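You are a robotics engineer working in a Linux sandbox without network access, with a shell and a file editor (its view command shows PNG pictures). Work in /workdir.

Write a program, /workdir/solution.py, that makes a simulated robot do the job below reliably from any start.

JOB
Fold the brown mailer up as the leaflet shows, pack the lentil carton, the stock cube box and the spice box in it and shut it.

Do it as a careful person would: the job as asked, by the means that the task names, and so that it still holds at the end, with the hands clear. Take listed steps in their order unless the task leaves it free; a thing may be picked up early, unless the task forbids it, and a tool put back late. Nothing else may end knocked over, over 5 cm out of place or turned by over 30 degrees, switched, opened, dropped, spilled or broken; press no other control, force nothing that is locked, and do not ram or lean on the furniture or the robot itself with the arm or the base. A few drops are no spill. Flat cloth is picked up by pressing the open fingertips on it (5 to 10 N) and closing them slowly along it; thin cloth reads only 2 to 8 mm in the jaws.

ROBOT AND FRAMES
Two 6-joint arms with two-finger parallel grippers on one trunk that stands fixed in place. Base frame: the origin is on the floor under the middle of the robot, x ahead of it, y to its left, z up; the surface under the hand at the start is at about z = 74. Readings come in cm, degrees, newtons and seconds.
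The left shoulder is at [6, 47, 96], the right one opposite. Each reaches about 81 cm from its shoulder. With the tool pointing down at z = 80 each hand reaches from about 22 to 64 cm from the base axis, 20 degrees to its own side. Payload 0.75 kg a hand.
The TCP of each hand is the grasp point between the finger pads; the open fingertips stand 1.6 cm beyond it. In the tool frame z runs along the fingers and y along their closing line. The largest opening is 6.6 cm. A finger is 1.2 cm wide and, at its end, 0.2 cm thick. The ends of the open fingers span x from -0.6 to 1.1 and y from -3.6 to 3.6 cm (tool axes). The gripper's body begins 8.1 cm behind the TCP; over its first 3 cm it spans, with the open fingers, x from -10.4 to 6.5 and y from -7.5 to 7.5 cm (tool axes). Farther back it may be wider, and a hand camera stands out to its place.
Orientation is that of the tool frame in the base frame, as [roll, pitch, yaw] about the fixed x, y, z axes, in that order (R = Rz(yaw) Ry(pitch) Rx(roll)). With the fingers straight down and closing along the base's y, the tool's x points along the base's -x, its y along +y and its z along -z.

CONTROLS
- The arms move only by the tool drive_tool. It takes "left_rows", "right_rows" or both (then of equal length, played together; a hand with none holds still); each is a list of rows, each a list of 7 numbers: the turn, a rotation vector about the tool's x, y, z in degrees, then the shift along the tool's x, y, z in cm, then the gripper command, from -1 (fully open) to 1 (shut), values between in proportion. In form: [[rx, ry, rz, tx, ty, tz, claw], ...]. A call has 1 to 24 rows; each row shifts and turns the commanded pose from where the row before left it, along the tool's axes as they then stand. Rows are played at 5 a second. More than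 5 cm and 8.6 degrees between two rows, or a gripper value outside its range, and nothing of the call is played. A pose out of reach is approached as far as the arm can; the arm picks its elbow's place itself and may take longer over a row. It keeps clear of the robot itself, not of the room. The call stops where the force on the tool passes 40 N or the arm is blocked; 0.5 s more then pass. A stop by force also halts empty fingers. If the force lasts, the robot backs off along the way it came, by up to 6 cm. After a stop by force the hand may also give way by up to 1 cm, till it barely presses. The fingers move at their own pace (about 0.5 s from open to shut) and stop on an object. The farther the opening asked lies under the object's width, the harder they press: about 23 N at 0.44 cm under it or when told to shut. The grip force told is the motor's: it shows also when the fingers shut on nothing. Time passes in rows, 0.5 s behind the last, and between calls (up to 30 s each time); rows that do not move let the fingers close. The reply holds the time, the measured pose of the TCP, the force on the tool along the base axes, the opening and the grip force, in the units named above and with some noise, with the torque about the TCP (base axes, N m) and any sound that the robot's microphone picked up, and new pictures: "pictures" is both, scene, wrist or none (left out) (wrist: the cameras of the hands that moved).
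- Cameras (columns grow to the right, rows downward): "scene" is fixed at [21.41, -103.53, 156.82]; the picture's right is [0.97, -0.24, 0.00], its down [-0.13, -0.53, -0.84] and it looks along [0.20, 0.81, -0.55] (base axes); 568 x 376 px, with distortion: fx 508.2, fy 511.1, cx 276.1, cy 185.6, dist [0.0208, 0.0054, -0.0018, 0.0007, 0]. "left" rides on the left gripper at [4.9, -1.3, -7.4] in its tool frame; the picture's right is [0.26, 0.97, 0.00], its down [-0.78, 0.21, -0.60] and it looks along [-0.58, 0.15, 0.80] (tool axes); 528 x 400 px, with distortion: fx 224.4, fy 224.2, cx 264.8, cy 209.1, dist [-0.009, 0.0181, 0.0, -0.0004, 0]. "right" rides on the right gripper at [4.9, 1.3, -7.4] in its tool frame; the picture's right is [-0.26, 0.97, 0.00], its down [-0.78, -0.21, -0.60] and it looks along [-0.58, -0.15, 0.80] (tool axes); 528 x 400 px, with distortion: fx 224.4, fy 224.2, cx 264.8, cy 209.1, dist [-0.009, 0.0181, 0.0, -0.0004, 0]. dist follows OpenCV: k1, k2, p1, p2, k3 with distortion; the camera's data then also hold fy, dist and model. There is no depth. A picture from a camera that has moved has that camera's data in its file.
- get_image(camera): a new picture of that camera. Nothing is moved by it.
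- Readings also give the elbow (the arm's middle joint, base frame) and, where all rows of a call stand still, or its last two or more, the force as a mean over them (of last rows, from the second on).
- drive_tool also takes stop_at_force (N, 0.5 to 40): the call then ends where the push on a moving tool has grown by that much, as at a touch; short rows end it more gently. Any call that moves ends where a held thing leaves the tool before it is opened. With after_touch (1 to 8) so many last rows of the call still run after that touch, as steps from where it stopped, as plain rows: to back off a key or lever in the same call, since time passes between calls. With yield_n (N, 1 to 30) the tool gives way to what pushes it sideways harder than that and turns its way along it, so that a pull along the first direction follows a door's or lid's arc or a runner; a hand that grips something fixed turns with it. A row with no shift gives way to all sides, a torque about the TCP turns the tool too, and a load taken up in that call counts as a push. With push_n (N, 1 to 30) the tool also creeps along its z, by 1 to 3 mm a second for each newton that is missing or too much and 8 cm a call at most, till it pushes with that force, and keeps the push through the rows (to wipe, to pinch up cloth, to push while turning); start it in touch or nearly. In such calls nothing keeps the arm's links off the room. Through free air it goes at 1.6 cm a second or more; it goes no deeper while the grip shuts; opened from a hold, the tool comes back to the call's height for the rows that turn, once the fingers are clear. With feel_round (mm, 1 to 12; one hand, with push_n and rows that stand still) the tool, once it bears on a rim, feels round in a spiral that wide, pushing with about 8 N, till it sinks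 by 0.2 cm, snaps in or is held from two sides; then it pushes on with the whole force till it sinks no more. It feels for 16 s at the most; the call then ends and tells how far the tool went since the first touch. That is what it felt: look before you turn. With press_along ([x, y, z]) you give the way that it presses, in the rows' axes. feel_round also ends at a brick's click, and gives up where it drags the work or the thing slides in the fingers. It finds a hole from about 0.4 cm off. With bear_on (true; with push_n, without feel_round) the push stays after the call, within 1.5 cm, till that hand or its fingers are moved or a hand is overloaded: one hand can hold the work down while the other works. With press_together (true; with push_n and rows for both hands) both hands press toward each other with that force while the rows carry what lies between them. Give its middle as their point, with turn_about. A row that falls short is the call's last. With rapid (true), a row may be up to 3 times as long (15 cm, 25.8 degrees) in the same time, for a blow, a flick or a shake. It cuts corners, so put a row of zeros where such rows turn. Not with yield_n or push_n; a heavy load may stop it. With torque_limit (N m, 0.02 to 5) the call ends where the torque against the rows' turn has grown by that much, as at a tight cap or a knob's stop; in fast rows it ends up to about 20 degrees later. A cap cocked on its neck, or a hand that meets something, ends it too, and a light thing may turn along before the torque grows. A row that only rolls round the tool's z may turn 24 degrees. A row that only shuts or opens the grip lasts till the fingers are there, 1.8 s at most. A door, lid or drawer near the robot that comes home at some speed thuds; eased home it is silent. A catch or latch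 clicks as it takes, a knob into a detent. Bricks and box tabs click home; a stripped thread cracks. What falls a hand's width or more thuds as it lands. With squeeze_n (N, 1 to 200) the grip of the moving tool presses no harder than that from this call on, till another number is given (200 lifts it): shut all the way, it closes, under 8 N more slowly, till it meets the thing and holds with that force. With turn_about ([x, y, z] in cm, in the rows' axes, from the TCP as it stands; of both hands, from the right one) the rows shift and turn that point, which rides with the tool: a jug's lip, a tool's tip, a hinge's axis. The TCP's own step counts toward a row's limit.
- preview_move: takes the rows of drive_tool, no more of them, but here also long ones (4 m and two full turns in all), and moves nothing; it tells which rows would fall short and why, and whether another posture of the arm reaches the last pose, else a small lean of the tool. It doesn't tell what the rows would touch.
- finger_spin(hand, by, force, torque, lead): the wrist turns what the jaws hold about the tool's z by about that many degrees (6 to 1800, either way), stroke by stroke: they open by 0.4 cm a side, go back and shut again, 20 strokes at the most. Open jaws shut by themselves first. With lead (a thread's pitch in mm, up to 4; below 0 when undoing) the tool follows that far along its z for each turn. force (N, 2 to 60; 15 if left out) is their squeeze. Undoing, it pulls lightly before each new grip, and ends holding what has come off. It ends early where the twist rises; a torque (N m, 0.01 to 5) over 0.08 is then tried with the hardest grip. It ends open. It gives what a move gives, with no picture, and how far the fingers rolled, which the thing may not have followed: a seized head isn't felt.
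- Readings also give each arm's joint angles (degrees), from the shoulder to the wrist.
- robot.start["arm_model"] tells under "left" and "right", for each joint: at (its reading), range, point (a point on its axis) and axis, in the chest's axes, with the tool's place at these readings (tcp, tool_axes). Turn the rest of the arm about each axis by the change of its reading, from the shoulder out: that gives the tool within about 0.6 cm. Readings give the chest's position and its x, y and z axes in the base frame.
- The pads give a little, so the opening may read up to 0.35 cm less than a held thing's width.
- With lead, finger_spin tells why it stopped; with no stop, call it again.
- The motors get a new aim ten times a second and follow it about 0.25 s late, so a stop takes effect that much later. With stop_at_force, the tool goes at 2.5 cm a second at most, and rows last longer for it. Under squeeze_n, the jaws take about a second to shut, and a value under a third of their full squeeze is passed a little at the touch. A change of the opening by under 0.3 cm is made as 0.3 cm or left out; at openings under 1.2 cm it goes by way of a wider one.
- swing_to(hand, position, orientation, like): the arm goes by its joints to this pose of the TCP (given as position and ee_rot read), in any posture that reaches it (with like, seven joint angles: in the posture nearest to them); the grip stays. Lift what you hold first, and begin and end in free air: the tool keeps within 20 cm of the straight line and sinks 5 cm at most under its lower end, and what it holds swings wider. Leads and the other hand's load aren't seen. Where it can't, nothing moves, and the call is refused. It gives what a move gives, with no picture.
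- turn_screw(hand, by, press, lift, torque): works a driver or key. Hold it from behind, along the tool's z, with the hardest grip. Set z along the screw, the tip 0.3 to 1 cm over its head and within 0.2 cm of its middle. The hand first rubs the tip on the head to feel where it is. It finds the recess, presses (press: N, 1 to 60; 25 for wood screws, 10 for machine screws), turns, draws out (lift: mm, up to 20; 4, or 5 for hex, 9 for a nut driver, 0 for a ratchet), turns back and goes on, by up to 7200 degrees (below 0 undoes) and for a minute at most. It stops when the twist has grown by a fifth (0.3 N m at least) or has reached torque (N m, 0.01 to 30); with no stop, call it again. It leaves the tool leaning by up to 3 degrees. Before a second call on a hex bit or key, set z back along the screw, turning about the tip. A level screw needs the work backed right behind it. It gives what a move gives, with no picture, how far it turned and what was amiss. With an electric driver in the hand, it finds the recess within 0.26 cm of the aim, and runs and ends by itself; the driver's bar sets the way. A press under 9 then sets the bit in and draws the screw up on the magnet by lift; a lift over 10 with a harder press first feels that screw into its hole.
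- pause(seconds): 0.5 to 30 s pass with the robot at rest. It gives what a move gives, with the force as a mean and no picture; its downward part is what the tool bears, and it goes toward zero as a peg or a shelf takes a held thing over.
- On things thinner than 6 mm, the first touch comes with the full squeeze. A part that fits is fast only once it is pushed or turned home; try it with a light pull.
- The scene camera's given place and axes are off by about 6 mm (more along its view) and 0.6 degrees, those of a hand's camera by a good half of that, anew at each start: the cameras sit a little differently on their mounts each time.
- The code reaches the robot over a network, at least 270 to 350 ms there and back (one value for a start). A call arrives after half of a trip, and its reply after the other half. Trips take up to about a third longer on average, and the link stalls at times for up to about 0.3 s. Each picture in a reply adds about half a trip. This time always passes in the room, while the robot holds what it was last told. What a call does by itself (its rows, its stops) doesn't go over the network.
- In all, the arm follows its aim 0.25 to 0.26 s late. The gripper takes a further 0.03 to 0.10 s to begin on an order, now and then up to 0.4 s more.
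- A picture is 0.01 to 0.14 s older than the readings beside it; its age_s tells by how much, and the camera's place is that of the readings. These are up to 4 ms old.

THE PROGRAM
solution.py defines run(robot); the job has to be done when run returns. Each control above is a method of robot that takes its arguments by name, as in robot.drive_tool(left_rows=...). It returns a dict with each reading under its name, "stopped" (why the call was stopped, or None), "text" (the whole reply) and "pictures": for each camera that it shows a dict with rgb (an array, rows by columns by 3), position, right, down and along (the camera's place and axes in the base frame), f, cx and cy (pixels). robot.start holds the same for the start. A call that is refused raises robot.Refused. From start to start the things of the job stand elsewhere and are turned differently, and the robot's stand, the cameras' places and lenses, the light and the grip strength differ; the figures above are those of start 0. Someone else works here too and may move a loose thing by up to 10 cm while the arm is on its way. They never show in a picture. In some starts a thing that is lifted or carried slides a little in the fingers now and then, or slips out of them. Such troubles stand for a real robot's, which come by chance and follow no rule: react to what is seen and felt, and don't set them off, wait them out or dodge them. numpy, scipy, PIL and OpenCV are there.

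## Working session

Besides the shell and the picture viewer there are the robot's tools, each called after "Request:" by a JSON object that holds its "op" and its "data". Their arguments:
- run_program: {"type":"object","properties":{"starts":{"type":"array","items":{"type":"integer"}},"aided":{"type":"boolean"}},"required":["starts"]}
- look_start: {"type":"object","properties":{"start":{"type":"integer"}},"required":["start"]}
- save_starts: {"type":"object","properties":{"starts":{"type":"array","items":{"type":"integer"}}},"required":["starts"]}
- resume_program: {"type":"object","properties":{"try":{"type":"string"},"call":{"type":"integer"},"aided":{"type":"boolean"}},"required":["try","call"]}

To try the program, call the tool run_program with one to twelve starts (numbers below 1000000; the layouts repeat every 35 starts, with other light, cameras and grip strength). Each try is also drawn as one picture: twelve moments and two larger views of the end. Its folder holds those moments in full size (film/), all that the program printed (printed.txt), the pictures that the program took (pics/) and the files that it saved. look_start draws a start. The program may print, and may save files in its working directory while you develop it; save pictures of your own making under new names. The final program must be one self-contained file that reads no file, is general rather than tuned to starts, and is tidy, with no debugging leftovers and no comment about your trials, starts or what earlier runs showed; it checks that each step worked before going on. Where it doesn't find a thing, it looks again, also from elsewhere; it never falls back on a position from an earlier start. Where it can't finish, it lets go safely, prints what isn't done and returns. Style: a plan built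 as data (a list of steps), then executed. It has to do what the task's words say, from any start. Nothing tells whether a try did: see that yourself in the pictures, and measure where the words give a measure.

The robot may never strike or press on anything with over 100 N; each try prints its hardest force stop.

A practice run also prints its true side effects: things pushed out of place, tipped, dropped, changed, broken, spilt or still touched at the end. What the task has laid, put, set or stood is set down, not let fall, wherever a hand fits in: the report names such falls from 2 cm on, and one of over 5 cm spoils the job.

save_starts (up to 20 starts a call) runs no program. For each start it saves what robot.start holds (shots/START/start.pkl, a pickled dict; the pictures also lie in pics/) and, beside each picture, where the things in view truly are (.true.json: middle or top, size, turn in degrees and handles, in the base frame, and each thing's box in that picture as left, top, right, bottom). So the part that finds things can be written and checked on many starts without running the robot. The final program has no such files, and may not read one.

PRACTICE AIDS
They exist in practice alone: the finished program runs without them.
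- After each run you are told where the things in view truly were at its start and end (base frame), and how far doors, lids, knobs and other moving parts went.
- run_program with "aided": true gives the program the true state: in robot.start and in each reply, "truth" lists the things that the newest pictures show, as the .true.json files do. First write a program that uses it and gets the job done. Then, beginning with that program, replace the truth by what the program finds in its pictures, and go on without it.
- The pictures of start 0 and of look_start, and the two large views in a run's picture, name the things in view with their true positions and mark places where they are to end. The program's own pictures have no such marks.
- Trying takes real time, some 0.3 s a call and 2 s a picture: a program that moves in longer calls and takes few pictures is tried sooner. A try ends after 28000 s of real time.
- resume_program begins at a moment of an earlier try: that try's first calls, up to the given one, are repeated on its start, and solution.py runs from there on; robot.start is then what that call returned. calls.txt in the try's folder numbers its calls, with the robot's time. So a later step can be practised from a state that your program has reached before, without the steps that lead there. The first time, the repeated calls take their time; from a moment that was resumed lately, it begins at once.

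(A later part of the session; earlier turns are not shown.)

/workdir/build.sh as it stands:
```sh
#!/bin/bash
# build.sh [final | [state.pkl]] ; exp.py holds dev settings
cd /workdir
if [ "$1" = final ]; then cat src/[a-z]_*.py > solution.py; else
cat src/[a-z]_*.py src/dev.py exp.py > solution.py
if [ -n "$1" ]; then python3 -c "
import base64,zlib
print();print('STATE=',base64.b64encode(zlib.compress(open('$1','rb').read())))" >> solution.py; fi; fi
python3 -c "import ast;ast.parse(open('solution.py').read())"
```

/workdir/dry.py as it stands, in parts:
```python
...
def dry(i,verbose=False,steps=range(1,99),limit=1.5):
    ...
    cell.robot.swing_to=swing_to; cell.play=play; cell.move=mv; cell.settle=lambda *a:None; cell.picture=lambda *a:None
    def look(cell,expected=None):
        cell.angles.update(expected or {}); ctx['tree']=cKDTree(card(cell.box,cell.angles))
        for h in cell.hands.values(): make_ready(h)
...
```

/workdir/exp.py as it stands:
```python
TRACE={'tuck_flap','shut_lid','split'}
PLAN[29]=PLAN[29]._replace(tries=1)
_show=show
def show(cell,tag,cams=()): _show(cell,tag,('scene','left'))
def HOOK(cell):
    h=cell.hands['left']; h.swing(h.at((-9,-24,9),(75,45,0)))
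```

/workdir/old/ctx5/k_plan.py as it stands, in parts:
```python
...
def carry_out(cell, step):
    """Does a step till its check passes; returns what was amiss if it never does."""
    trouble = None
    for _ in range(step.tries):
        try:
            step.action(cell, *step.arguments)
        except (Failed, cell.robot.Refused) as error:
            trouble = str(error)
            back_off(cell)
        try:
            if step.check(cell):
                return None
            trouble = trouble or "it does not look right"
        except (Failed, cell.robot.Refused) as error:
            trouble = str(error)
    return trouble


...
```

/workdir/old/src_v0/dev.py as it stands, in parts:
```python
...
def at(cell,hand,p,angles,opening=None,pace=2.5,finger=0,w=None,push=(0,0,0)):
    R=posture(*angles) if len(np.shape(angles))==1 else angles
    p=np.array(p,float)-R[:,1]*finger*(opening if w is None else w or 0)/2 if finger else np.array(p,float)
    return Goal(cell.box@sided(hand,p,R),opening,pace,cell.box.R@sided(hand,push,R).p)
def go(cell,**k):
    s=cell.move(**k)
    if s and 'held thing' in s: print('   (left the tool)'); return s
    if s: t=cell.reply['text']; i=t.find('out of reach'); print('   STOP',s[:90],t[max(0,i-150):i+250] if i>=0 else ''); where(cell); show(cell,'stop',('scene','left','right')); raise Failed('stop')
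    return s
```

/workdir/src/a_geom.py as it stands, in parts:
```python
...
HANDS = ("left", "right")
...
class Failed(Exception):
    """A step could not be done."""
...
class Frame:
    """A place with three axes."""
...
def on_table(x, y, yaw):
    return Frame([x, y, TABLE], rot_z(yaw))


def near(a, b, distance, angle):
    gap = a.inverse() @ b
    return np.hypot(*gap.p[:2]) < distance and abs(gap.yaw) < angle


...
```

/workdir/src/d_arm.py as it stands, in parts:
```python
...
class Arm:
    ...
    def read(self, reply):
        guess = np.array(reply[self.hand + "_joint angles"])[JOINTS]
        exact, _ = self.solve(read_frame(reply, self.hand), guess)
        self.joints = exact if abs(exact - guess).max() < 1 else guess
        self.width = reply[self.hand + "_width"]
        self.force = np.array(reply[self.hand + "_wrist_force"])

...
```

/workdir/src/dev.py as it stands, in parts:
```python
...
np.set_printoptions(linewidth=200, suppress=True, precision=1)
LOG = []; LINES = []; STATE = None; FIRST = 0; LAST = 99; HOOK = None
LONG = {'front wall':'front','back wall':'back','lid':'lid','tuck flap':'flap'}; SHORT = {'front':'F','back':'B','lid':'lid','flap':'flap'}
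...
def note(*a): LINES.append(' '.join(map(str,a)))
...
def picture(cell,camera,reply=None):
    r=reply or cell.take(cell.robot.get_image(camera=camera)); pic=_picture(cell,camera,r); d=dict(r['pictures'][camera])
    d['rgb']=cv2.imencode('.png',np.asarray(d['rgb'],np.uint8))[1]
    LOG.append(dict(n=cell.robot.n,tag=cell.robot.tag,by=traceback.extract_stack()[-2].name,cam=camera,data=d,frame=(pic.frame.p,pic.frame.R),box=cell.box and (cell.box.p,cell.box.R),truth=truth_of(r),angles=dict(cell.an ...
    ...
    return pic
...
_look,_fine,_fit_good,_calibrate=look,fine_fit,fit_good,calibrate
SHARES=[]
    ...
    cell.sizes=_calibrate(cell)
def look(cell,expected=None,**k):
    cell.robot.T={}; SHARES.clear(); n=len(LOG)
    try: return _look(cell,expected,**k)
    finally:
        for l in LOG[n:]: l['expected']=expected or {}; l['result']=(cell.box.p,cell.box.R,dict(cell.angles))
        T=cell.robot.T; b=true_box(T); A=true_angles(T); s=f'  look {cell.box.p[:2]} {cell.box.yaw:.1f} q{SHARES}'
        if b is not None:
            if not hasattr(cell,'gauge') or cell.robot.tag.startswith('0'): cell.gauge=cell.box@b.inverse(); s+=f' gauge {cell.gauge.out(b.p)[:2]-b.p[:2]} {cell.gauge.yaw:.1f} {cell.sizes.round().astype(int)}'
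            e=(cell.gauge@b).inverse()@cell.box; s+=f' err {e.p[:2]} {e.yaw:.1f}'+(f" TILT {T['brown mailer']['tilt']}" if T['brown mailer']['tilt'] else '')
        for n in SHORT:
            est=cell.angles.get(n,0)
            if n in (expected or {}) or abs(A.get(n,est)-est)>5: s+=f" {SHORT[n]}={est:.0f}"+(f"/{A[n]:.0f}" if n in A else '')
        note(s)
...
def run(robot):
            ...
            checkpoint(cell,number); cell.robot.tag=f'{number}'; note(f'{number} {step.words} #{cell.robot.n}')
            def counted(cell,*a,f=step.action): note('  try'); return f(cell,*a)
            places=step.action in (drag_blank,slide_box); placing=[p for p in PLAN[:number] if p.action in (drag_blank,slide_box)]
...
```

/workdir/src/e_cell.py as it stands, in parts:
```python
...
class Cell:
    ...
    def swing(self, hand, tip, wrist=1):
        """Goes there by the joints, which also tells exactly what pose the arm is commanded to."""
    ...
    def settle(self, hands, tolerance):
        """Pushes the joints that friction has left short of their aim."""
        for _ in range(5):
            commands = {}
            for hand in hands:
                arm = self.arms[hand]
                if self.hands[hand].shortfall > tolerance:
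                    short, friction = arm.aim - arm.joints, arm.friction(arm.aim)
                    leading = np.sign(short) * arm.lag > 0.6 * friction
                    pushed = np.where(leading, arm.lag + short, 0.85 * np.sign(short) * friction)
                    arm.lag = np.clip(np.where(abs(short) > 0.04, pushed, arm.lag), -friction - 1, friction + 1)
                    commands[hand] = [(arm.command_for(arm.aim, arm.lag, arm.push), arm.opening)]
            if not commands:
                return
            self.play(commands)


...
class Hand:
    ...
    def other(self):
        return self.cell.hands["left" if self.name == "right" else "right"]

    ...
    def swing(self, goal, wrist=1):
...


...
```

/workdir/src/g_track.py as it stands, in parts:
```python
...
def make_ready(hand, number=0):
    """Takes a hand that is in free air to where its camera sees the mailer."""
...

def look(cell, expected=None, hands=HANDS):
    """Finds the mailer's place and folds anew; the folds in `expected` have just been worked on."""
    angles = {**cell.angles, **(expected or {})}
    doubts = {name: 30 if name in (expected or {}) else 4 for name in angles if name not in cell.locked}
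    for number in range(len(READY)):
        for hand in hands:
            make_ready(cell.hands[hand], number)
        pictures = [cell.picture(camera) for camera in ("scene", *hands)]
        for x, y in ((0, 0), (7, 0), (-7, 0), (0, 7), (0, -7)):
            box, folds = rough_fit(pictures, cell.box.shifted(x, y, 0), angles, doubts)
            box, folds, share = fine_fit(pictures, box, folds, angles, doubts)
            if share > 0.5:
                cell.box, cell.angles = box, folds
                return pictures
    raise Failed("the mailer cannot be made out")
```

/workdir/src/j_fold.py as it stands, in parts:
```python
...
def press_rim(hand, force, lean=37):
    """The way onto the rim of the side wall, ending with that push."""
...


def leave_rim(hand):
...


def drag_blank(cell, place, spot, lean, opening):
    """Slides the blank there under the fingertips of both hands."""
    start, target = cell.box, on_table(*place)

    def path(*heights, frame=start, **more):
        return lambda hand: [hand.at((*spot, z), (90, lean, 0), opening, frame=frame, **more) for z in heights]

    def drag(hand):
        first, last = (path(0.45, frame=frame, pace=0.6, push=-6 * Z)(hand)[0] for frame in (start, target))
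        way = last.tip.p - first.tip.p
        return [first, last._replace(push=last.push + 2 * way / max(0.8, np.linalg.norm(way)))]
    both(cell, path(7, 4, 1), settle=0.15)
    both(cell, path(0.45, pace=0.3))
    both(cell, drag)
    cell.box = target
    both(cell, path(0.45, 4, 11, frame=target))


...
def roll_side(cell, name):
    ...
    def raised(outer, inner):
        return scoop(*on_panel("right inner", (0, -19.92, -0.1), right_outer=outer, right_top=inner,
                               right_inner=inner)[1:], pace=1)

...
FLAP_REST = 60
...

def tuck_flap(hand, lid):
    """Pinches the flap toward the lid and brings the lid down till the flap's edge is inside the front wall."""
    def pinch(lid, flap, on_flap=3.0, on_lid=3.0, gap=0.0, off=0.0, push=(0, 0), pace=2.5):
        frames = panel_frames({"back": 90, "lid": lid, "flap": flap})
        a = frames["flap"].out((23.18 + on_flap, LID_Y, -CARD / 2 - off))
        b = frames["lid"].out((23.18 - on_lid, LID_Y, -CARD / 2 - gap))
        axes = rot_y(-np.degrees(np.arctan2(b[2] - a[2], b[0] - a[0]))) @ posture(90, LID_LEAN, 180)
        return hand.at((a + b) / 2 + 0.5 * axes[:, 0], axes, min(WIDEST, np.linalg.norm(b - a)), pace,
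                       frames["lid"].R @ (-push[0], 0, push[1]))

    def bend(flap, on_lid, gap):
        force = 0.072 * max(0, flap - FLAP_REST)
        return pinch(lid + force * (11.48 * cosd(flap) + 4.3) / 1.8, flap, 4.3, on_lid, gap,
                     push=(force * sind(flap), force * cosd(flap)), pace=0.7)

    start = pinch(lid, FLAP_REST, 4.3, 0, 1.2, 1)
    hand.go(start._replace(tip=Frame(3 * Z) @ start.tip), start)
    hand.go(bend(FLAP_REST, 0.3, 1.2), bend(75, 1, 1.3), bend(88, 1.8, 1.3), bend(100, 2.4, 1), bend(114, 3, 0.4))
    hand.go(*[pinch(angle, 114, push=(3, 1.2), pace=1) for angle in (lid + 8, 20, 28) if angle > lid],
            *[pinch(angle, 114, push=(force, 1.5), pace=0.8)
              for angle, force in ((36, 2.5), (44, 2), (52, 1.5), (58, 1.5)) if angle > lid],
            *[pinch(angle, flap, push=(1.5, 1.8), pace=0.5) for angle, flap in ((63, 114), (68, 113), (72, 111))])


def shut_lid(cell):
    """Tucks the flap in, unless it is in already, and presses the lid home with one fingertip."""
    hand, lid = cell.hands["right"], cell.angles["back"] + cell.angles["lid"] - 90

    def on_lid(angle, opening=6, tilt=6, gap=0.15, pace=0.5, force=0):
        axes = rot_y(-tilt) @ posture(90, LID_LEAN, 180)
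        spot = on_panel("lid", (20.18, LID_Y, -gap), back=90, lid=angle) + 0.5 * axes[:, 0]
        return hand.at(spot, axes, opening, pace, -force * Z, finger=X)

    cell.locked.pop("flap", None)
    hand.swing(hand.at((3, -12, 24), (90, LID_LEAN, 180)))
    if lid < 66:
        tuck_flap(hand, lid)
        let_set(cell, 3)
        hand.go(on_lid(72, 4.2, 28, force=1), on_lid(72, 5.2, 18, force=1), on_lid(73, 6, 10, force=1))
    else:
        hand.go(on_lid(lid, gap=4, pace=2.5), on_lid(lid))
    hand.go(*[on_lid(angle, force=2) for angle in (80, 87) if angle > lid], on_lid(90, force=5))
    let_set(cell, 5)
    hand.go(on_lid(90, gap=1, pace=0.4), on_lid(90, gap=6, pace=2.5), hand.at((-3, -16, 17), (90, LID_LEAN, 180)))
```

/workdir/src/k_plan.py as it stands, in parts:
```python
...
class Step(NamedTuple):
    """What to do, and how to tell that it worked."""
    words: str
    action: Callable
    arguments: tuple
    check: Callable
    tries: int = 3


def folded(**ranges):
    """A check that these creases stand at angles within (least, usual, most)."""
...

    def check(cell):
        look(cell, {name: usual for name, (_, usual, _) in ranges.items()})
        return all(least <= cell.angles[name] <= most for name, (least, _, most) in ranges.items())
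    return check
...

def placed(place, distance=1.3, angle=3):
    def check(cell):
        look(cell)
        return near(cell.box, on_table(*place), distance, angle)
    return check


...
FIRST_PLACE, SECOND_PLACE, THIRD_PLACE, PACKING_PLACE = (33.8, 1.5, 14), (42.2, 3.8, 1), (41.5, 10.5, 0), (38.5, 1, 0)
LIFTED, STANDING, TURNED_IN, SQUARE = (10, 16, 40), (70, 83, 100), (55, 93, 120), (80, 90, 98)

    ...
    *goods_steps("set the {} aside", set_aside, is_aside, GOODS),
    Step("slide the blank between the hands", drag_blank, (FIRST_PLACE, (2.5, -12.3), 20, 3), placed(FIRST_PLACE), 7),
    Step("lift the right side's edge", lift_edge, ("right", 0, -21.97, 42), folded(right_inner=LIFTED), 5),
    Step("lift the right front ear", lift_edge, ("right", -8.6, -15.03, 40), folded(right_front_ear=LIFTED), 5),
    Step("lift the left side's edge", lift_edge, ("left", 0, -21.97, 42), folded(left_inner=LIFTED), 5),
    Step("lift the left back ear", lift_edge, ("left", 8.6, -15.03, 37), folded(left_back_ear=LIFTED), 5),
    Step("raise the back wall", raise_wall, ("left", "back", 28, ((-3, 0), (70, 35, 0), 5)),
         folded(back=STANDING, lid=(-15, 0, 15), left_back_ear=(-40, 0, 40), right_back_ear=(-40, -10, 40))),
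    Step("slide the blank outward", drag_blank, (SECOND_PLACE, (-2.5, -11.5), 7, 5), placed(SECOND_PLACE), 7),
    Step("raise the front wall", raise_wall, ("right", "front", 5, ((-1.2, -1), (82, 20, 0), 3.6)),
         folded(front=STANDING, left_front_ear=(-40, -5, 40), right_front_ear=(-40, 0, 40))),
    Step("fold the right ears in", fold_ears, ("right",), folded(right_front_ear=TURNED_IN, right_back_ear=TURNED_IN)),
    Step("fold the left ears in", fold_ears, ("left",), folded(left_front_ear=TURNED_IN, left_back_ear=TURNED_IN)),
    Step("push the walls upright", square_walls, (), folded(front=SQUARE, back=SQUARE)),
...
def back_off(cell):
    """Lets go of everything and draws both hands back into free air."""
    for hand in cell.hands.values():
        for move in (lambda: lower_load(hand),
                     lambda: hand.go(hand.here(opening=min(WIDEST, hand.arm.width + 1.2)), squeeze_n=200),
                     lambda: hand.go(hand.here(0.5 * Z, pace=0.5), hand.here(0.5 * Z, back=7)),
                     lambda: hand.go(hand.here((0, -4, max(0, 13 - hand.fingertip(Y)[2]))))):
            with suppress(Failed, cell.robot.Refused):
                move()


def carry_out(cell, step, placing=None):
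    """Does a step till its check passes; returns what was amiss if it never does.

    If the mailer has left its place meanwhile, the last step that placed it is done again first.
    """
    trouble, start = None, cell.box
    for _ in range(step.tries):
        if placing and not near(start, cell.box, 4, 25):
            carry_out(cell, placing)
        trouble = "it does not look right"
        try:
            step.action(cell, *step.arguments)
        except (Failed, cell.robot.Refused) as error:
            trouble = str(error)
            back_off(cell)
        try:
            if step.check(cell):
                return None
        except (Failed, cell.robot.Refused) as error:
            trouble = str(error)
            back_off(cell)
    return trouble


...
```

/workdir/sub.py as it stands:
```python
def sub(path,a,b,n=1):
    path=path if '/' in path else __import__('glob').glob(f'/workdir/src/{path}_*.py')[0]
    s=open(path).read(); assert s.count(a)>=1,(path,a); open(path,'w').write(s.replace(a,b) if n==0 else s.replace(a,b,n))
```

```bash
cd /workdir && cat > /tmp/e.py <<'EOF'
from sub import sub
sub('g','''def look(cell, expected=None, hands=HANDS):
    """Finds the mailer's place and folds anew; the folds in `expected` have just been worked on."""''','''def look(cell, expected=None, extra=()):
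    """Finds the mailer's place and folds anew; the folds in `expected` have just been worked on."""''')
sub('g','''        for hand in hands:
            make_ready(cell.hands[hand], number)
        pictures = [cell.picture(camera) for camera in ("scene", *hands)]
''','''        for hand in cell.hands.values():
            make_ready(hand, number)
        pictures = [*map(cell.picture, ("scene", *HANDS)), *extra]
''')
sub('g','''                return pictures
''','''                return
''')
sub('j','''def drag_blank(cell, place, spot, lean, opening):
    """Slides the blank there under the fingertips of both hands."""
    start, target = cell.box, on_table(*place)
''','''def drag_blank(cell, place):
    """Slides the blank there under the fingertips of both hands, which keep clear of its cuts and of a raised lid."""
    start, target = cell.box, on_table(*place)
    spot, lean, opening = ((-2.5, -11.5), 7, 5) if cell.angles.get("back", 0) > 20 else ((2.5, -12.3), 20, 3)
''')
sub('j','''    start = pinch(lid, FLAP_REST, 4.3, 0, 1.2, 1)
    hand.go(start._replace(tip=Frame(3 * Z) @ start.tip), start)
    hand.go(bend(FLAP_REST, 0.3, 1.2), bend(75, 1, 1.3), bend(88, 1.8, 1.3), bend(100, 2.4, 1), bend(114, 3, 0.4))
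    hand.go(*[pinch(angle, 114, push=(3, 1.2), pace=1) for angle in (lid + 8, 20, 28) if angle > lid],
            *[pinch(angle, 114, push=(force, 1.5), pace=0.8)
              for angle, force in ((36, 2.5), (44, 2), (52, 1.5), (58, 1.5)) if angle > lid],
            *[pinch(angle, flap, push=(1.5, 1.8), pace=0.5) for angle, flap in ((63, 114), (68, 113), (72, 111))])
''','''    start, would_slide = pinch(lid, FLAP_REST, 4.3, 0, 1.2, 1), lid > 20
    if would_slide:
        hand.other.go(*press_rim(hand.other, 10, 60))
    hand.go(start._replace(tip=Frame(3 * Z) @ start.tip), start)
    hand.go(bend(FLAP_REST, 0.3, 1.2), bend(75, 1, 1.3), bend(88, 1.8, 1.3), bend(100, 2.4, 1), bend(114, 3, 0.4))
    hand.go(*[pinch(angle, 114, push=(np.interp(angle, (28, 52), (3, 1.5)), 1.35), pace=0.9)
              for angle in (*np.arange(lid + 8, 48, 9), 52)])
    if would_slide:
        hand.other.go(*leave_rim(hand.other))
    for flap in (122, 131, 140):
        hand.go(*[pinch(angle, flap, push=(1.5, 1.8), pace=0.5) for angle in (54, 58, 63, 68, 72)])
        if hand.shortfall < 0.65:
            return
        hand.go(pinch(55, flap, push=(1.5, 1.8), pace=0.5))
    raise Failed("the flap's edge does not go inside the front wall")
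''')
sub('k','''    tries: int = 3

''','''    tries: int = 3
    slack: tuple = (4, 15)

''')
sub('k','''    """What to do, and how to tell that it worked."""''','''    """What to do, how to tell that it worked, and how far (cm, degrees) the mailer may lie from its place for it."""''')
sub('k','''    def check(cell):
        look(cell, {name: usual for name, (_, usual, _) in ranges.items()})
''','''    def check(cell, extra=()):
        look(cell, {name: usual for name, (_, usual, _) in ranges.items()}, extra)
''')
sub('k','''def placed(place''','''def turned_in(name):
    """A check of this side's ears, with one more picture from where the front one is not seen on edge."""
    def check(cell):
        cell.hands[name].swing(cell.hands[name].at((2, -22, 14), (100, 15, 0)))
        return folded(**{f"{name} {wall} ear": TURNED_IN for wall in ("front", "back")})(cell, [cell.picture(name)])
    return check


def placed(place''')
sub('k','''(FIRST_PLACE, (2.5, -12.3), 20, 3)''','''(FIRST_PLACE,)''')
sub('k','''(SECOND_PLACE, (-2.5, -11.5), 7, 5)''','''(SECOND_PLACE,)''')
for n in ('right_inner','right_front_ear','left_inner','left_back_ear'):
    sub('k',f'folded({n}=LIFTED), 5)',f'folded({n}=LIFTED), 5, CLOSE)')
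sub('k','''right_back_ear=(-40, -10, 40))),''','''right_back_ear=(-40, -10, 40)), 3, CLOSE),''')
sub('k','''LIFTED, STANDING,''','''CLOSE = (1.7, 6)
LIFTED, STANDING,''')
sub('k','''folded(right_front_ear=TURNED_IN, right_back_ear=TURNED_IN)''','''turned_in("right")''')
sub('k','''folded(left_front_ear=TURNED_IN, left_back_ear=TURNED_IN)''','''turned_in("left")''')
sub('k','''    trouble, start = None, cell.box
    for _ in range(step.tries):
        if placing and not near(start, cell.box, 4, 25):
''','''    trouble = None
    for _ in range(step.tries):
        if placing and not near(cell.box, on_table(*placing.arguments[0]), *step.slack):
''')
s=open('src/dev.py').read()
s=s.replace('''def look(cell,expected=None,**k):
    cell.robot.T={}; SHARES.clear(); n=len(LOG)
    try: return _look(cell,expected,**k)''','''def look(cell,expected=None,extra=()):
    cell.robot.T={}; SHARES.clear(); n=len(LOG)-len(extra)
    try: return _look(cell,expected,extra)''')
s=s.replace('''            def counted(''','''            if number in PRECHECK:
                keep=cell.box,dict(cell.angles); n=len(LINES); ok=step.check(cell); cell.box,cell.angles=keep; LINES[n:]=['  PRE %s '%ok+l for l in LINES[n:]]
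            def counted(''').replace('HOOK = None','HOOK = None; PRECHECK = ()')
open('src/dev.py','w').write(s)
s=open('dry.py').read().replace('def look(cell,expected=None):','def look(cell,expected=None,extra=()):'); open('dry.py','w').write(s)
EOF
python3 /tmp/e.py; sed -n 70,100p dry.py; python3 dry.py 14
```

```text
        if step.action in (drag_blank,slide_box):
            for s in np.linspace(0,1,6):
                p=card(before.toward(cell.box,s),cell.angles); LOW.append(p[p[:,2]<TABLE+3]); keep('card-marble',cyl(p,40.8,-37,8,3)); keep('card-hub',cyl(p,26.8,-36,5,6))
                for g,pl in cell.goods.items(): keep('card-'+g.name[:5],good_gap(p,g,pl),3)
        if worst or ok is not True and ok is not np.True_ or verbose: print(i,n,step.words[:24],'' if ok is True or ok is np.True_ else ok,' '.join(f'{k}:{d:.1f}{l}' for k,(d,l) in worst.items()))
        worst.clear()
    return cell
if __name__=='__main__': dry(int(sys.argv[1]),len(sys.argv)>2)
14 8 lift the left back ear  l.j2:4.0[1401]
14 9 raise the back wall  l.j6:4.8[1431] l.cam-card:0.1[1440]
14 10 slide the blank outward  l.rail-card:0.1[1369] l.wrist-card:0.1[1369] l.stalk-card:0.1[1371] r.rail-card:0.1[1371] r.stalk-card:0.3[1369] r.wrist-card:0.6[1369]
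14 11 raise the front wall  r.cam-card:0.3[1438] r.stalk-card:0.3[1438]
14 12 fold the right ears in  r.stalk-card:0.5[1458] r.rail-card:0.5[1458]
14 13 fold the left ears in  l.stalk-card:0.3[1458] l.rail-card:0.4[1458]
14 15 roll the left side in  l.rail-lenti:0.7[1506] l.stalk-card:0.3[1520] hands:0.8[1520]
14 17 roll the right side in  r.stalk-card:0.2[1520]
14 22 make room between them False r.finger-lenti:0.0[1275] r.finger-stock:0.0[1275] hands:2.2[1275]
14 23 pack the spice box  r.finger-lenti:0.0[1152] r.finger-stock:0.0[1152]
14 26 fold the left wing in  r.finger-spice:0.0[1610] hands:2.4[1613]
14 27 fold the right wing in  l.finger-lenti:0.2[1610] l.finger-spice:0.0[1610] hands:2.4[1613]
14 28 set the box straight  card-lenti:0.1[] card-stock:0.1[] card-spice:0.1[]
14 29 shut the lid  r.rail-card:0.1[1675] r.cam-card:0.3[1646]
```

```bash
cd /workdir && python3 - <<'EOF'
import re
s=open('src/j_fold.py').read(); f=s[s.index('def tuck_flap'):s.index('def shut_lid')]
f=f.replace('def tuck_flap','def weak_tuck').replace('(122, 131, 140)','(88,)').replace('< 0.65','< 9')
open('exp.py','w').write('PRECHECK={12,13}\n'+f+'''
_tuck=tuck_flap
def tuck_flap(hand,lid):
    spoil=lid<20 and int(hand.cell.robot.start['left_position'][0]*100)%3==0
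    if spoil: note('  SPOILED')
    return (weak_tuck if spoil else _tuck)(hand,lid)
''')
EOF
./build.sh
```

```text
(no output)
```

Request:
{"op": "run_program", "data": {"starts": [6,34,9,10,11,13,15,16,17,18,19,20], "aided": true}}

```text
start 6: the program ran to its end; ended at 1408 s after 671 calls; force stops 0; side effects: none; picture: runs/070_start6/film.png
truly, at the start (base frame, cm): brown mailer middle [29.8, 1.0, 74.1], turned -74.0 degrees; lentil carton middle [42.3, 23.9, 74.9], turned -113.0 degrees; stock cube box middle [52.4, 22.4, 74.9], turned -86.0 degrees; spice box middle [58.7, -8.1, 74.9], turned -80.0 degrees; brown mailer right wall top middle [34.1, -14.4, 74.1], turned to 0.0 degrees (shut 90.0, open 0.0); brown mailer right inner wall middle [35.0, -17.4, 74.1], turned to 0.0 degrees (shut 90.0, open 0.0); brown mailer right back ear middle [41.4, -8.3, 74.1], turned to 0.0 degrees (shut 90.0, open 0.0); brown mailer right outer wall middle [33.2, -11.2, 74.1], turned to -0.0 degrees (shut 90.0, open 0.0); brown mailer right lid wing middle [49.6, -4.6, 74.1], turned to 0.0 degrees (shut 90.0, open 0.0); brown mailer back wall middle [38.2, 3.4, 74.1], turned to -0.0 degrees (shut 90.0, open 0.0); brown mailer lid middle [46.5, 5.8, 74.1], turned to -0.0 degrees (shut 90.0, open 0.0); brown mailer left lid wing middle [43.7, 16.2, 74.1], turned to 0.0 degrees (shut 90.0, open 0.0); brown mailer front wall middle [21.3, -1.3, 74.1], turned to 0.0 degrees (shut 90.0, open 0.0); brown mailer left back ear middle [34.8, 15.0, 74.1], turned to 0.0 degrees (shut 90.0, open 0.0); yoghurt maker cover middle [34.2, 56.0, 79.6], turned 180.0 degrees; marble foot middle [40.0, -38.5, 76.7], turned -90.0 degrees
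truly, at the end (base frame, cm): brown mailer middle [39.2, 1.4, 74.1], turned -91.0 degrees; lentil carton middle [39.6, 6.0, 75.2], turned -93.0 degrees; brown mailer inside top [39.6, 1.4, 74.3], turned -91.0 degrees; stock cube box middle [39.7, -3.3, 75.2], turned -93.0 degrees; spice box middle [39.6, 1.3, 75.2], turned -93.0 degrees; brown mailer right wall top middle [38.9, -8.2, 80.0], turned to 81.0 degrees (shut 90.0, open 0.0); brown mailer right lid wing middle [43.1, -6.9, 85.9], turned to 103.4 degrees (shut 90.0, open 0.0); brown mailer left wall top middle [39.4, 10.9, 80.0], turned to 82.7 degrees (shut 90.0, open 0.0); brown mailer left lid wing middle [43.4, 9.9, 85.9], turned to 92.7 degrees (shut 90.0, open 0.0); brown mailer right outer wall middle [38.9, -8.5, 77.1], turned to 89.6 degrees (shut 90.0, open 0.0); brown mailer left outer wall middle [39.4, 11.2, 77.1], turned to 89.6 degrees (shut 90.0, open 0.0); brown mailer right inner wall middle [38.9, -7.8, 77.2], turned to 98.2 degrees (shut 90.0, open 0.0); brown mailer left inner wall middle [39.4, 10.5, 77.2], turned to 96.5 degrees (shut 90.0, open 0.0); brown mailer left back ear middle [42.7, 10.8, 77.0], turned to 89.5 degrees (shut 90.0, open 0.0); brown mailer tuck flap middle [43.4, 1.3, 92.7], turned to 61.0 degrees (shut 90.0, open 0.0); eight-sided hub middle [26.0, -38.5, 77.9], turned -90.0 degrees
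truly, parts that move: brown mailer right wall top turns from 90 (shut) to 0 (open) degrees: 0 at the start, -0.3 to 98.3 on the way, 81 at the end; brown mailer right inner wall turns from 90 (shut) to 0 (open) degrees: 0 at the start, 0 to 109.1 on the way, 98.2 at the end; brown mailer right back ear turns from 90 (shut) to 0 (open) degrees: 0 at the start, -16.3 to 162.7 on the way, 89.5 at the end; brown mailer right outer wall turns from 90 (shut) to 0 (open) degrees: -0 at the start, -0.2 to 90.5 on the way, 89.6 at the end; brown mailer right lid wing turns from 90 (shut) to 0 (open) degrees: 0 at the start, -2.1 to 172 on the way, 103.4 at the end; brown mailer back wall turns from 90 (shut) to 0 (open) degrees: -0 at the start, -0 to 149.1 on the way, 89.1 at the end; brown mailer lid turns from 90 (shut) to 0 (open) degrees: -0 at the start, -5.8 to 4.8 on the way, -1.4 at the end; brown mailer left lid wing turns from 90 (shut) to 0 (open) degrees: 0 at the start, 0 to 160.7 on the way, 92.7 at the end
FAILED at 27 fold the right wing in: it does not look right

start 34: the program ran to its end; ended at 1263 s after 584 calls; force stops 0; side effects: none; picture: runs/070_start34/film.png
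truly, at the start (base frame, cm): brown mailer middle [36.0, 1.8, 74.1], turned -99.0 degrees; lentil carton middle [41.9, 32.1, 74.9], turned -119.0 degrees; brown mailer inside top [36.4, 1.7, 74.3], turned -99.0 degrees; stock cube box middle [54.1, 24.4, 74.9], turned -91.0 degrees; spice box middle [57.5, -21.5, 74.9], turned -82.0 degrees; brown mailer right outer wall middle [34.1, -10.8, 74.1], turned to -0.0 degrees (shut 90.0, open 0.0); brown mailer right wall top middle [33.6, -14.0, 74.1], turned to 0.0 degrees (shut 90.0, open 0.0); brown mailer right inner wall middle [33.1, -17.2, 74.1], turned to 0.0 degrees (shut 90.0, open 0.0); brown mailer left inner wall middle [38.8, 20.7, 74.1], turned to 0.0 degrees (shut 90.0, open 0.0); brown mailer right front ear middle [25.6, -8.9, 74.1], turned to -0.0 degrees (shut 90.0, open 0.0); brown mailer right back ear middle [42.7, -11.5, 74.1], turned to 0.0 degrees (shut 90.0, open 0.0); brown mailer left wall top middle [38.3, 17.6, 74.1], turned to 0.0 degrees (shut 90.0, open 0.0); brown mailer left outer wall middle [37.9, 14.4, 74.1], turned to -0.0 degrees (shut 90.0, open 0.0); brown mailer left front ear middle [29.2, 15.0, 74.1], turned to -0.0 degrees (shut 90.0, open 0.0); brown mailer front wall middle [27.3, 3.1, 74.1], turned to 0.0 degrees (shut 90.0, open 0.0); brown mailer back wall middle [44.7, 0.5, 74.1], turned to -0.0 degrees (shut 90.0, open 0.0)
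truly, at the end (base frame, cm): brown mailer left wall top middle [40.2, 10.6, 80.0], turned to 86.2 degrees (shut 90.0, open 0.0); brown mailer right wall top middle [39.9, -8.5, 80.0], turned to 81.9 degrees (shut 90.0, open 0.0); brown mailer left outer wall middle [40.2, 10.9, 77.1], turned to 89.5 degrees (shut 90.0, open 0.0); brown mailer right outer wall middle [39.8, -8.8, 77.1], turned to 89.6 degrees (shut 90.0, open 0.0); brown mailer left inner wall middle [40.2, 10.2, 77.1], turned to 93.1 degrees (shut 90.0, open 0.0); brown mailer right inner wall middle [39.9, -8.1, 77.2], turned to 97.3 degrees (shut 90.0, open 0.0); brown mailer left lid wing middle [40.1, 9.6, 77.6], turned to 93.3 degrees (shut 90.0, open 0.0); brown mailer right lid wing middle [39.9, -7.5, 77.6], turned to 95.2 degrees (shut 90.0, open 0.0); eight-sided hub middle [26.0, -38.5, 77.9], turned -90.0 degrees; brown mailer lid middle [40.0, 1.0, 79.7], turned to 91.0 degrees (shut 90.0, open 0.0); brown mailer front wall middle [34.1, 1.1, 77.0], turned to 89.1 degrees (shut 90.0, open 0.0); brown mailer tuck flap middle [34.4, 1.1, 76.9], turned to 88.5 degrees (shut 90.0, open 0.0); marble foot middle [40.0, -38.5, 76.7], turned -90.0 degrees; brown mailer back wall middle [45.8, 0.9, 77.1], turned to 91.3 degrees (shut 90.0, open 0.0); yoghurt maker cover middle [34.2, 56.0, 79.6], turned 180.0 degrees; square post middle [54.5, -43.0, 75.2], turned -98.0 degrees
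truly, parts that move: brown mailer right outer wall turns from 90 (shut) to 0 (open) degrees: -0 at the start, -0.2 to 90.5 on the way, 89.6 at the end; brown mailer right wall top turns from 90 (shut) to 0 (open) degrees: 0 at the start, -0.2 to 98.1 on the way, 81.9 at the end; brown mailer right inner wall turns from 90 (shut) to 0 (open) degrees: 0 at the start, 0 to 107.4 on the way, 97.3 at the end; brown mailer left inner wall turns from 90 (shut) to 0 (open) degrees: 0 at the start, 0 to 109.2 on the way, 93.1 at the end; brown mailer right front ear turns from 90 (shut) to 0 (open) degrees: -0 at the start, -36.9 to 159.1 on the way, 89.5 at the end; brown mailer right back ear turns from 90 (shut) to 0 (open) degrees: 0 at the start, -18 to 160.3 on the way, 89.5 at the end; brown mailer left wall top turns from 90 (shut) to 0 (open) degrees: 0 at the start, 0 to 98.8 on the way, 86.2 at the end; brown mailer left outer wall turns from 90 (shut) to 0 (open) degrees: -0 at the start, -0.3 to 90.6 on the way, 89.5 at the end
done

start 9: the program ran to its end; ended at 1519 s after 722 calls; force stops 0; side effects: none; picture: runs/070_start9/film.png
truly, at the start (base frame, cm): brown mailer middle [34.4, -4.4, 74.1], turned -81.0 degrees; lentil carton middle [41.4, 27.6, 74.9], turned -57.0 degrees; brown mailer inside top [34.8, -4.3, 74.3], turned -81.0 degrees; stock cube box middle [47.1, 17.8, 74.9], turned -55.0 degrees; spice box middle [55.4, -20.4, 74.9], turned -55.0 degrees; brown mailer right outer wall middle [36.4, -17.0, 74.1], turned to -0.0 degrees (shut 90.0, open 0.0); brown mailer right front ear middle [27.7, -17.6, 74.1], turned to -0.0 degrees (shut 90.0, open 0.0); brown mailer right wall top middle [36.9, -20.1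, 74.1], turned to 0.0 degrees (shut 90.0, open 0.0); brown mailer right inner wall middle [37.4, -23.3, 74.1], turned to 0.0 degrees (shut 90.0, open 0.0); brown mailer front wall middle [25.8, -5.7, 74.1], turned to 0.0 degrees (shut 90.0, open 0.0); brown mailer right back ear middle [44.9, -15.0, 74.1], turned to 0.0 degrees (shut 90.0, open 0.0); brown mailer back wall middle [43.2, -3.0, 74.1], turned to -0.0 degrees (shut 90.0, open 0.0); brown mailer left inner wall middle [31.5, 14.6, 74.1], turned to 0.0 degrees (shut 90.0, open 0.0); brown mailer left wall top middle [32.0, 11.4, 74.1], turned to 0.0 degrees (shut 90.0, open 0.0); brown mailer left outer wall middle [32.5, 8.2, 74.1], turned to -0.0 degrees (shut 90.0, open 0.0); brown mailer left back ear middle [41.1, 8.9, 74.1], turned to 0.0 degrees (shut 90.0, open 0.0)
truly, at the end (base frame, cm): brown mailer middle [41.2, 1.9, 74.1], turned -89.0 degrees; lentil carton middle [41.0, 6.5, 75.2], turned -90.0 degrees; stock cube box middle [41.5, -3.4, 75.2], turned -89.0 degrees; spice box middle [41.4, 1.4, 75.2], turned -90.0 degrees; brown mailer left lid wing middle [40.8, 10.5, 81.6], turned to 93.5 degrees (shut 90.0, open 0.0); brown mailer right lid wing middle [41.0, -6.5, 81.6], turned to 98.3 degrees (shut 90.0, open 0.0); brown mailer left wall top middle [41.1, 11.5, 80.0], turned to 86.0 degrees (shut 90.0, open 0.0); brown mailer right wall top middle [41.3, -7.6, 80.0], turned to 82.1 degrees (shut 90.0, open 0.0); brown mailer left outer wall middle [41.1, 11.8, 77.1], turned to 89.6 degrees (shut 90.0, open 0.0); brown mailer right outer wall middle [41.3, -7.9, 77.1], turned to 89.6 degrees (shut 90.0, open 0.0); brown mailer left inner wall middle [41.1, 11.1, 77.1], turned to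 93.3 degrees (shut 90.0, open 0.0); brown mailer right inner wall middle [41.3, -7.2, 77.2], turned to 97.1 degrees (shut 90.0, open 0.0); brown mailer tuck flap middle [35.1, 1.9, 85.7], turned to 53.6 degrees (shut 90.0, open 0.0); brown mailer lid middle [42.2, 1.9, 83.2], turned to 53.8 degrees (shut 90.0, open 0.0); eight-sided hub middle [26.0, -38.5, 77.9], turned -90.0 degrees; brown mailer front wall middle [35.3, 1.9, 77.0], turned to 90.9 degrees (shut 90.0, open 0.0)
truly, parts that move: brown mailer right outer wall turns from 90 (shut) to 0 (open) degrees: -0 at the start, -0.2 to 90.5 on the way, 89.6 at the end; brown mailer right front ear turns from 90 (shut) to 0 (open) degrees: -0 at the start, -35.1 to 157.4 on the way, 89.5 at the end; brown mailer right wall top turns from 90 (shut) to 0 (open) degrees: 0 at the start, -0.1 to 98.4 on the way, 82.1 at the end; brown mailer right inner wall turns from 90 (shut) to 0 (open) degrees: 0 at the start, 0 to 100.1 on the way, 97.1 at the end; brown mailer front wall turns from 90 (shut) to 0 (open) degrees: 0 at the start, 0 to 147 on the way, 90.9 at the end; brown mailer right back ear turns from 90 (shut) to 0 (open) degrees: 0 at the start, -15.1 to 162.5 on the way, 89.5 at the end; brown mailer back wall turns from 90 (shut) to 0 (open) degrees: -0 at the start, -0 to 148.7 on the way, 91.3 at the end; brown mailer left inner wall turns from 90 (shut) to 0 (open) degrees: 0 at the start, 0 to 109.5 on the way, 93.3 at the end
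FAILED at 29 shut the lid: it does not look right

start 10: the program ran to its end; ended at 1274 s after 586 calls; force stops 0; side effects: none; picture: runs/070_start10/film.png
truly, at the start (base frame, cm): brown mailer middle [34.5, 0.3, 74.1], turned -95.0 degrees; lentil carton middle [38.6, 26.8, 74.9], turned -67.0 degrees; brown mailer inside top [34.9, 0.2, 74.3], turned -95.0 degrees; stock cube box middle [50.7, 20.0, 74.9], turned -111.0 degrees; spice box middle [51.0, -30.0, 74.9], turned -73.0 degrees; brown mailer right back ear middle [42.1, -12.6, 74.1], turned to 0.0 degrees (shut 90.0, open 0.0); brown mailer right outer wall middle [33.4, -12.4, 74.1], turned to -0.0 degrees (shut 90.0, open 0.0); brown mailer right wall top middle [33.1, -15.6, 74.1], turned to 0.0 degrees (shut 90.0, open 0.0); brown mailer right inner wall middle [32.8, -18.8, 74.1], turned to 0.0 degrees (shut 90.0, open 0.0); brown mailer right lid wing middle [51.0, -12.1, 74.1], turned to 0.0 degrees (shut 90.0, open 0.0); brown mailer back wall middle [43.3, -0.5, 74.1], turned to -0.0 degrees (shut 90.0, open 0.0); brown mailer right front ear middle [24.8, -11.0, 74.1], turned to -0.0 degrees (shut 90.0, open 0.0); brown mailer lid middle [51.9, -1.3, 74.1], turned to -0.0 degrees (shut 90.0, open 0.0); brown mailer front wall middle [25.8, 1.1, 74.1], turned to 0.0 degrees (shut 90.0, open 0.0); brown mailer left outer wall middle [35.7, 13.0, 74.1], turned to -0.0 degrees (shut 90.0, open 0.0); brown mailer left wall top middle [36.0, 16.2, 74.1], turned to 0.0 degrees (shut 90.0, open 0.0)
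truly, at the end (base frame, cm): brown mailer left wall top middle [38.6, 10.8, 79.9], turned to 91.1 degrees (shut 90.0, open 0.0); brown mailer right wall top middle [38.5, -8.3, 80.0], turned to 81.3 degrees (shut 90.0, open 0.0); brown mailer left outer wall middle [38.6, 11.1, 77.1], turned to 89.5 degrees (shut 90.0, open 0.0); brown mailer right outer wall middle [38.5, -8.6, 77.1], turned to 89.6 degrees (shut 90.0, open 0.0); brown mailer right inner wall middle [38.5, -7.9, 77.2], turned to 97.9 degrees (shut 90.0, open 0.0); brown mailer left inner wall middle [38.6, 10.4, 77.1], turned to 88.2 degrees (shut 90.0, open 0.0); brown mailer left lid wing middle [38.6, 9.7, 77.6], turned to 95.3 degrees (shut 90.0, open 0.0); brown mailer right lid wing middle [38.5, -7.3, 77.6], turned to 95.5 degrees (shut 90.0, open 0.0); brown mailer lid middle [38.6, 1.2, 79.7], turned to 91.1 degrees (shut 90.0, open 0.0); brown mailer front wall middle [32.6, 1.3, 77.0], turned to 89.2 degrees (shut 90.0, open 0.0); brown mailer tuck flap middle [32.9, 1.3, 76.9], turned to 88.5 degrees (shut 90.0, open 0.0); eight-sided hub middle [26.0, -43.5, 77.9], turned -90.0 degrees; brown mailer back wall middle [44.4, 1.2, 77.1], turned to 91.2 degrees (shut 90.0, open 0.0); marble foot middle [40.0, -43.5, 76.7], turned -90.0 degrees; yoghurt maker cover middle [34.1, 51.3, 79.6], turned 180.0 degrees; square post middle [54.5, -48.0, 75.2], turned -98.0 degrees
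truly, parts that move: brown mailer right back ear turns from 90 (shut) to 0 (open) degrees: 0 at the start, -17.7 to 161.3 on the way, 89.5 at the end; brown mailer right outer wall turns from 90 (shut) to 0 (open) degrees: -0 at the start, -0.2 to 90.5 on the way, 89.6 at the end; brown mailer right wall top turns from 90 (shut) to 0 (open) degrees: 0 at the start, -0.1 to 98.2 on the way, 81.3 at the end; brown mailer right inner wall turns from 90 (shut) to 0 (open) degrees: 0 at the start, 0 to 109.3 on the way, 97.9 at the end; brown mailer right lid wing turns from 90 (shut) to 0 (open) degrees: 0 at the start, -3 to 168.4 on the way, 95.5 at the end; brown mailer back wall turns from 90 (shut) to 0 (open) degrees: -0 at the start, -0 to 149.6 on the way, 91.2 at the end; brown mailer right front ear turns from 90 (shut) to 0 (open) degrees: -0 at the start, -37 to 160.2 on the way, 89.5 at the end; brown mailer lid turns from 90 (shut) to 0 (open) degrees: -0 at the start, -4.9 to 91.1 on the way, 91.1 at the end
done

start 11: the program ran to its end; ended at 1566 s after 748 calls; force stops 0; side effects: none; picture: runs/070_start11/film.png
truly, at the start (base frame, cm): brown mailer middle [33.0, 0.4, 74.1], turned -112.0 degrees; lentil carton middle [39.3, 28.5, 74.9], turned -56.0 degrees; brown mailer inside top [33.4, 0.2, 74.3], turned -112.0 degrees; stock cube box middle [54.8, 17.5, 74.9], turned -68.0 degrees; spice box middle [49.9, -24.4, 74.9], turned -124.0 degrees; brown mailer left inner wall middle [40.3, 18.1, 74.1], turned to 0.0 degrees (shut 90.0, open 0.0); brown mailer left wall top middle [39.1, 15.1, 74.1], turned to 0.0 degrees (shut 90.0, open 0.0); brown mailer left outer wall middle [37.9, 12.1, 74.1], turned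 to -0.0 degrees (shut 90.0, open 0.0); brown mailer left front ear middle [29.6, 14.9, 74.1], turned to -0.0 degrees (shut 90.0, open 0.0); brown mailer left back ear middle [45.6, 8.2, 74.1], turned to 0.0 degrees (shut 90.0, open 0.0); brown mailer right back ear middle [36.4, -14.1, 74.1], turned to 0.0 degrees (shut 90.0, open 0.0); brown mailer right outer wall middle [28.2, -11.4, 74.1], turned to -0.0 degrees (shut 90.0, open 0.0); brown mailer left lid wing middle [53.4, 3.7, 74.1], turned to 0.0 degrees (shut 90.0, open 0.0); brown mailer right wall top middle [26.9, -14.4, 74.1], turned to 0.0 degrees (shut 90.0, open 0.0); brown mailer right inner wall middle [25.7, -17.4, 74.1], turned to 0.0 degrees (shut 90.0, open 0.0); brown mailer front wall middle [24.9, 3.7, 74.1], turned to 0.0 degrees (shut 90.0, open 0.0)
truly, at the end (base frame, cm): brown mailer middle [39.6, 1.1, 74.1], turned -90.0 degrees; lentil carton middle [40.3, 5.8, 75.2], turned -92.0 degrees; stock cube box middle [39.6, -4.0, 75.2], turned -91.0 degrees; spice box middle [39.7, 0.9, 75.2], turned -92.0 degrees; brown mailer right lid wing middle [39.3, -7.3, 81.6], turned to 99.0 degrees (shut 90.0, open 0.0); brown mailer left lid wing middle [39.5, 9.6, 81.6], turned to 93.8 degrees (shut 90.0, open 0.0); brown mailer right wall top middle [39.6, -8.4, 80.0], turned to 81.2 degrees (shut 90.0, open 0.0); brown mailer left wall top middle [39.7, 10.6, 80.0], turned to 88.3 degrees (shut 90.0, open 0.0); brown mailer right outer wall middle [39.6, -8.8, 77.1], turned to 89.6 degrees (shut 90.0, open 0.0); brown mailer right inner wall middle [39.6, -8.1, 77.2], turned to 98.0 degrees (shut 90.0, open 0.0); brown mailer left outer wall middle [39.7, 10.9, 77.1], turned to 89.5 degrees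 (shut 90.0, open 0.0); brown mailer left inner wall middle [39.7, 10.2, 77.1], turned to 91.0 degrees (shut 90.0, open 0.0); brown mailer tuck flap middle [33.6, 1.1, 85.7], turned to 53.2 degrees (shut 90.0, open 0.0); brown mailer lid middle [40.7, 1.1, 83.2], turned to 53.7 degrees (shut 90.0, open 0.0); eight-sided hub middle [26.0, -38.5, 77.9], turned -90.0 degrees; brown mailer front wall middle [33.8, 1.1, 77.0], turned to 90.9 degrees (shut 90.0, open 0.0)
truly, parts that move: brown mailer left inner wall turns from 90 (shut) to 0 (open) degrees: 0 at the start, 0 to 108.5 on the way, 91 at the end; brown mailer left wall top turns from 90 (shut) to 0 (open) degrees: 0 at the start, -0.1 to 98.9 on the way, 88.3 at the end; brown mailer left outer wall turns from 90 (shut) to 0 (open) degrees: -0 at the start, -0.2 to 90.6 on the way, 89.5 at the end; brown mailer left front ear turns from 90 (shut) to 0 (open) degrees: -0 at the start, -31.3 to 162.7 on the way, 89.5 at the end; brown mailer left back ear turns from 90 (shut) to 0 (open) degrees: 0 at the start, -38.3 to 163.6 on the way, 89.5 at the end; brown mailer right back ear turns from 90 (shut) to 0 (open) degrees: 0 at the start, -13.9 to 160 on the way, 89.5 at the end; brown mailer right outer wall turns from 90 (shut) to 0 (open) degrees: -0 at the start, -0.2 to 90.5 on the way, 89.6 at the end; brown mailer left lid wing turns from 90 (shut) to 0 (open) degrees: 0 at the start, 0 to 162.8 on the way, 93.8 at the end
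FAILED at 29 shut the lid: it does not look right

start 13: the program ran to its end; ended at 318 s after 242 calls; force stops 0; side effects: none; picture: runs/070_start13/film.png
truly, at the start (base frame, cm): brown mailer middle [29.5, -2.7, 74.1], turned -66.0 degrees; lentil carton middle [40.3, 29.2, 74.9], turned -92.0 degrees; brown mailer inside top [29.9, -2.5, 74.3], turned -66.0 degrees; stock cube box middle [62.0, 10.6, 74.9], turned -76.0 degrees; spice box middle [48.1, -25.2, 74.9], turned -70.0 degrees; brown mailer right back ear middle [42.4, -10.2, 74.1], turned to 0.0 degrees (shut 90.0, open 0.0); brown mailer right outer wall middle [34.8, -14.3, 74.1], turned to -0.0 degrees (shut 90.0, open 0.0); brown mailer right wall top middle [36.1, -17.3, 74.1], turned to 0.0 degrees (shut 90.0, open 0.0); brown mailer right inner wall middle [37.4, -20.2, 74.1], turned to 0.0 degrees (shut 90.0, open 0.0); brown mailer right lid wing middle [50.0, -5.4, 74.1], turned to 0.0 degrees (shut 90.0, open 0.0); brown mailer back wall middle [37.6, 0.9, 74.1], turned to -0.0 degrees (shut 90.0, open 0.0); brown mailer right front ear middle [26.6, -17.3, 74.1], turned to -0.0 degrees (shut 90.0, open 0.0); brown mailer left back ear middle [32.5, 11.9, 74.1], turned to 0.0 degrees (shut 90.0, open 0.0); brown mailer lid middle [45.4, 4.5, 74.1], turned to -0.0 degrees (shut 90.0, open 0.0); brown mailer left wall top middle [23.0, 11.9, 74.1], turned to 0.0 degrees (shut 90.0, open 0.0); brown mailer left lid wing middle [41.1, 14.4, 74.1], turned to 0.0 degrees (shut 90.0, open 0.0)
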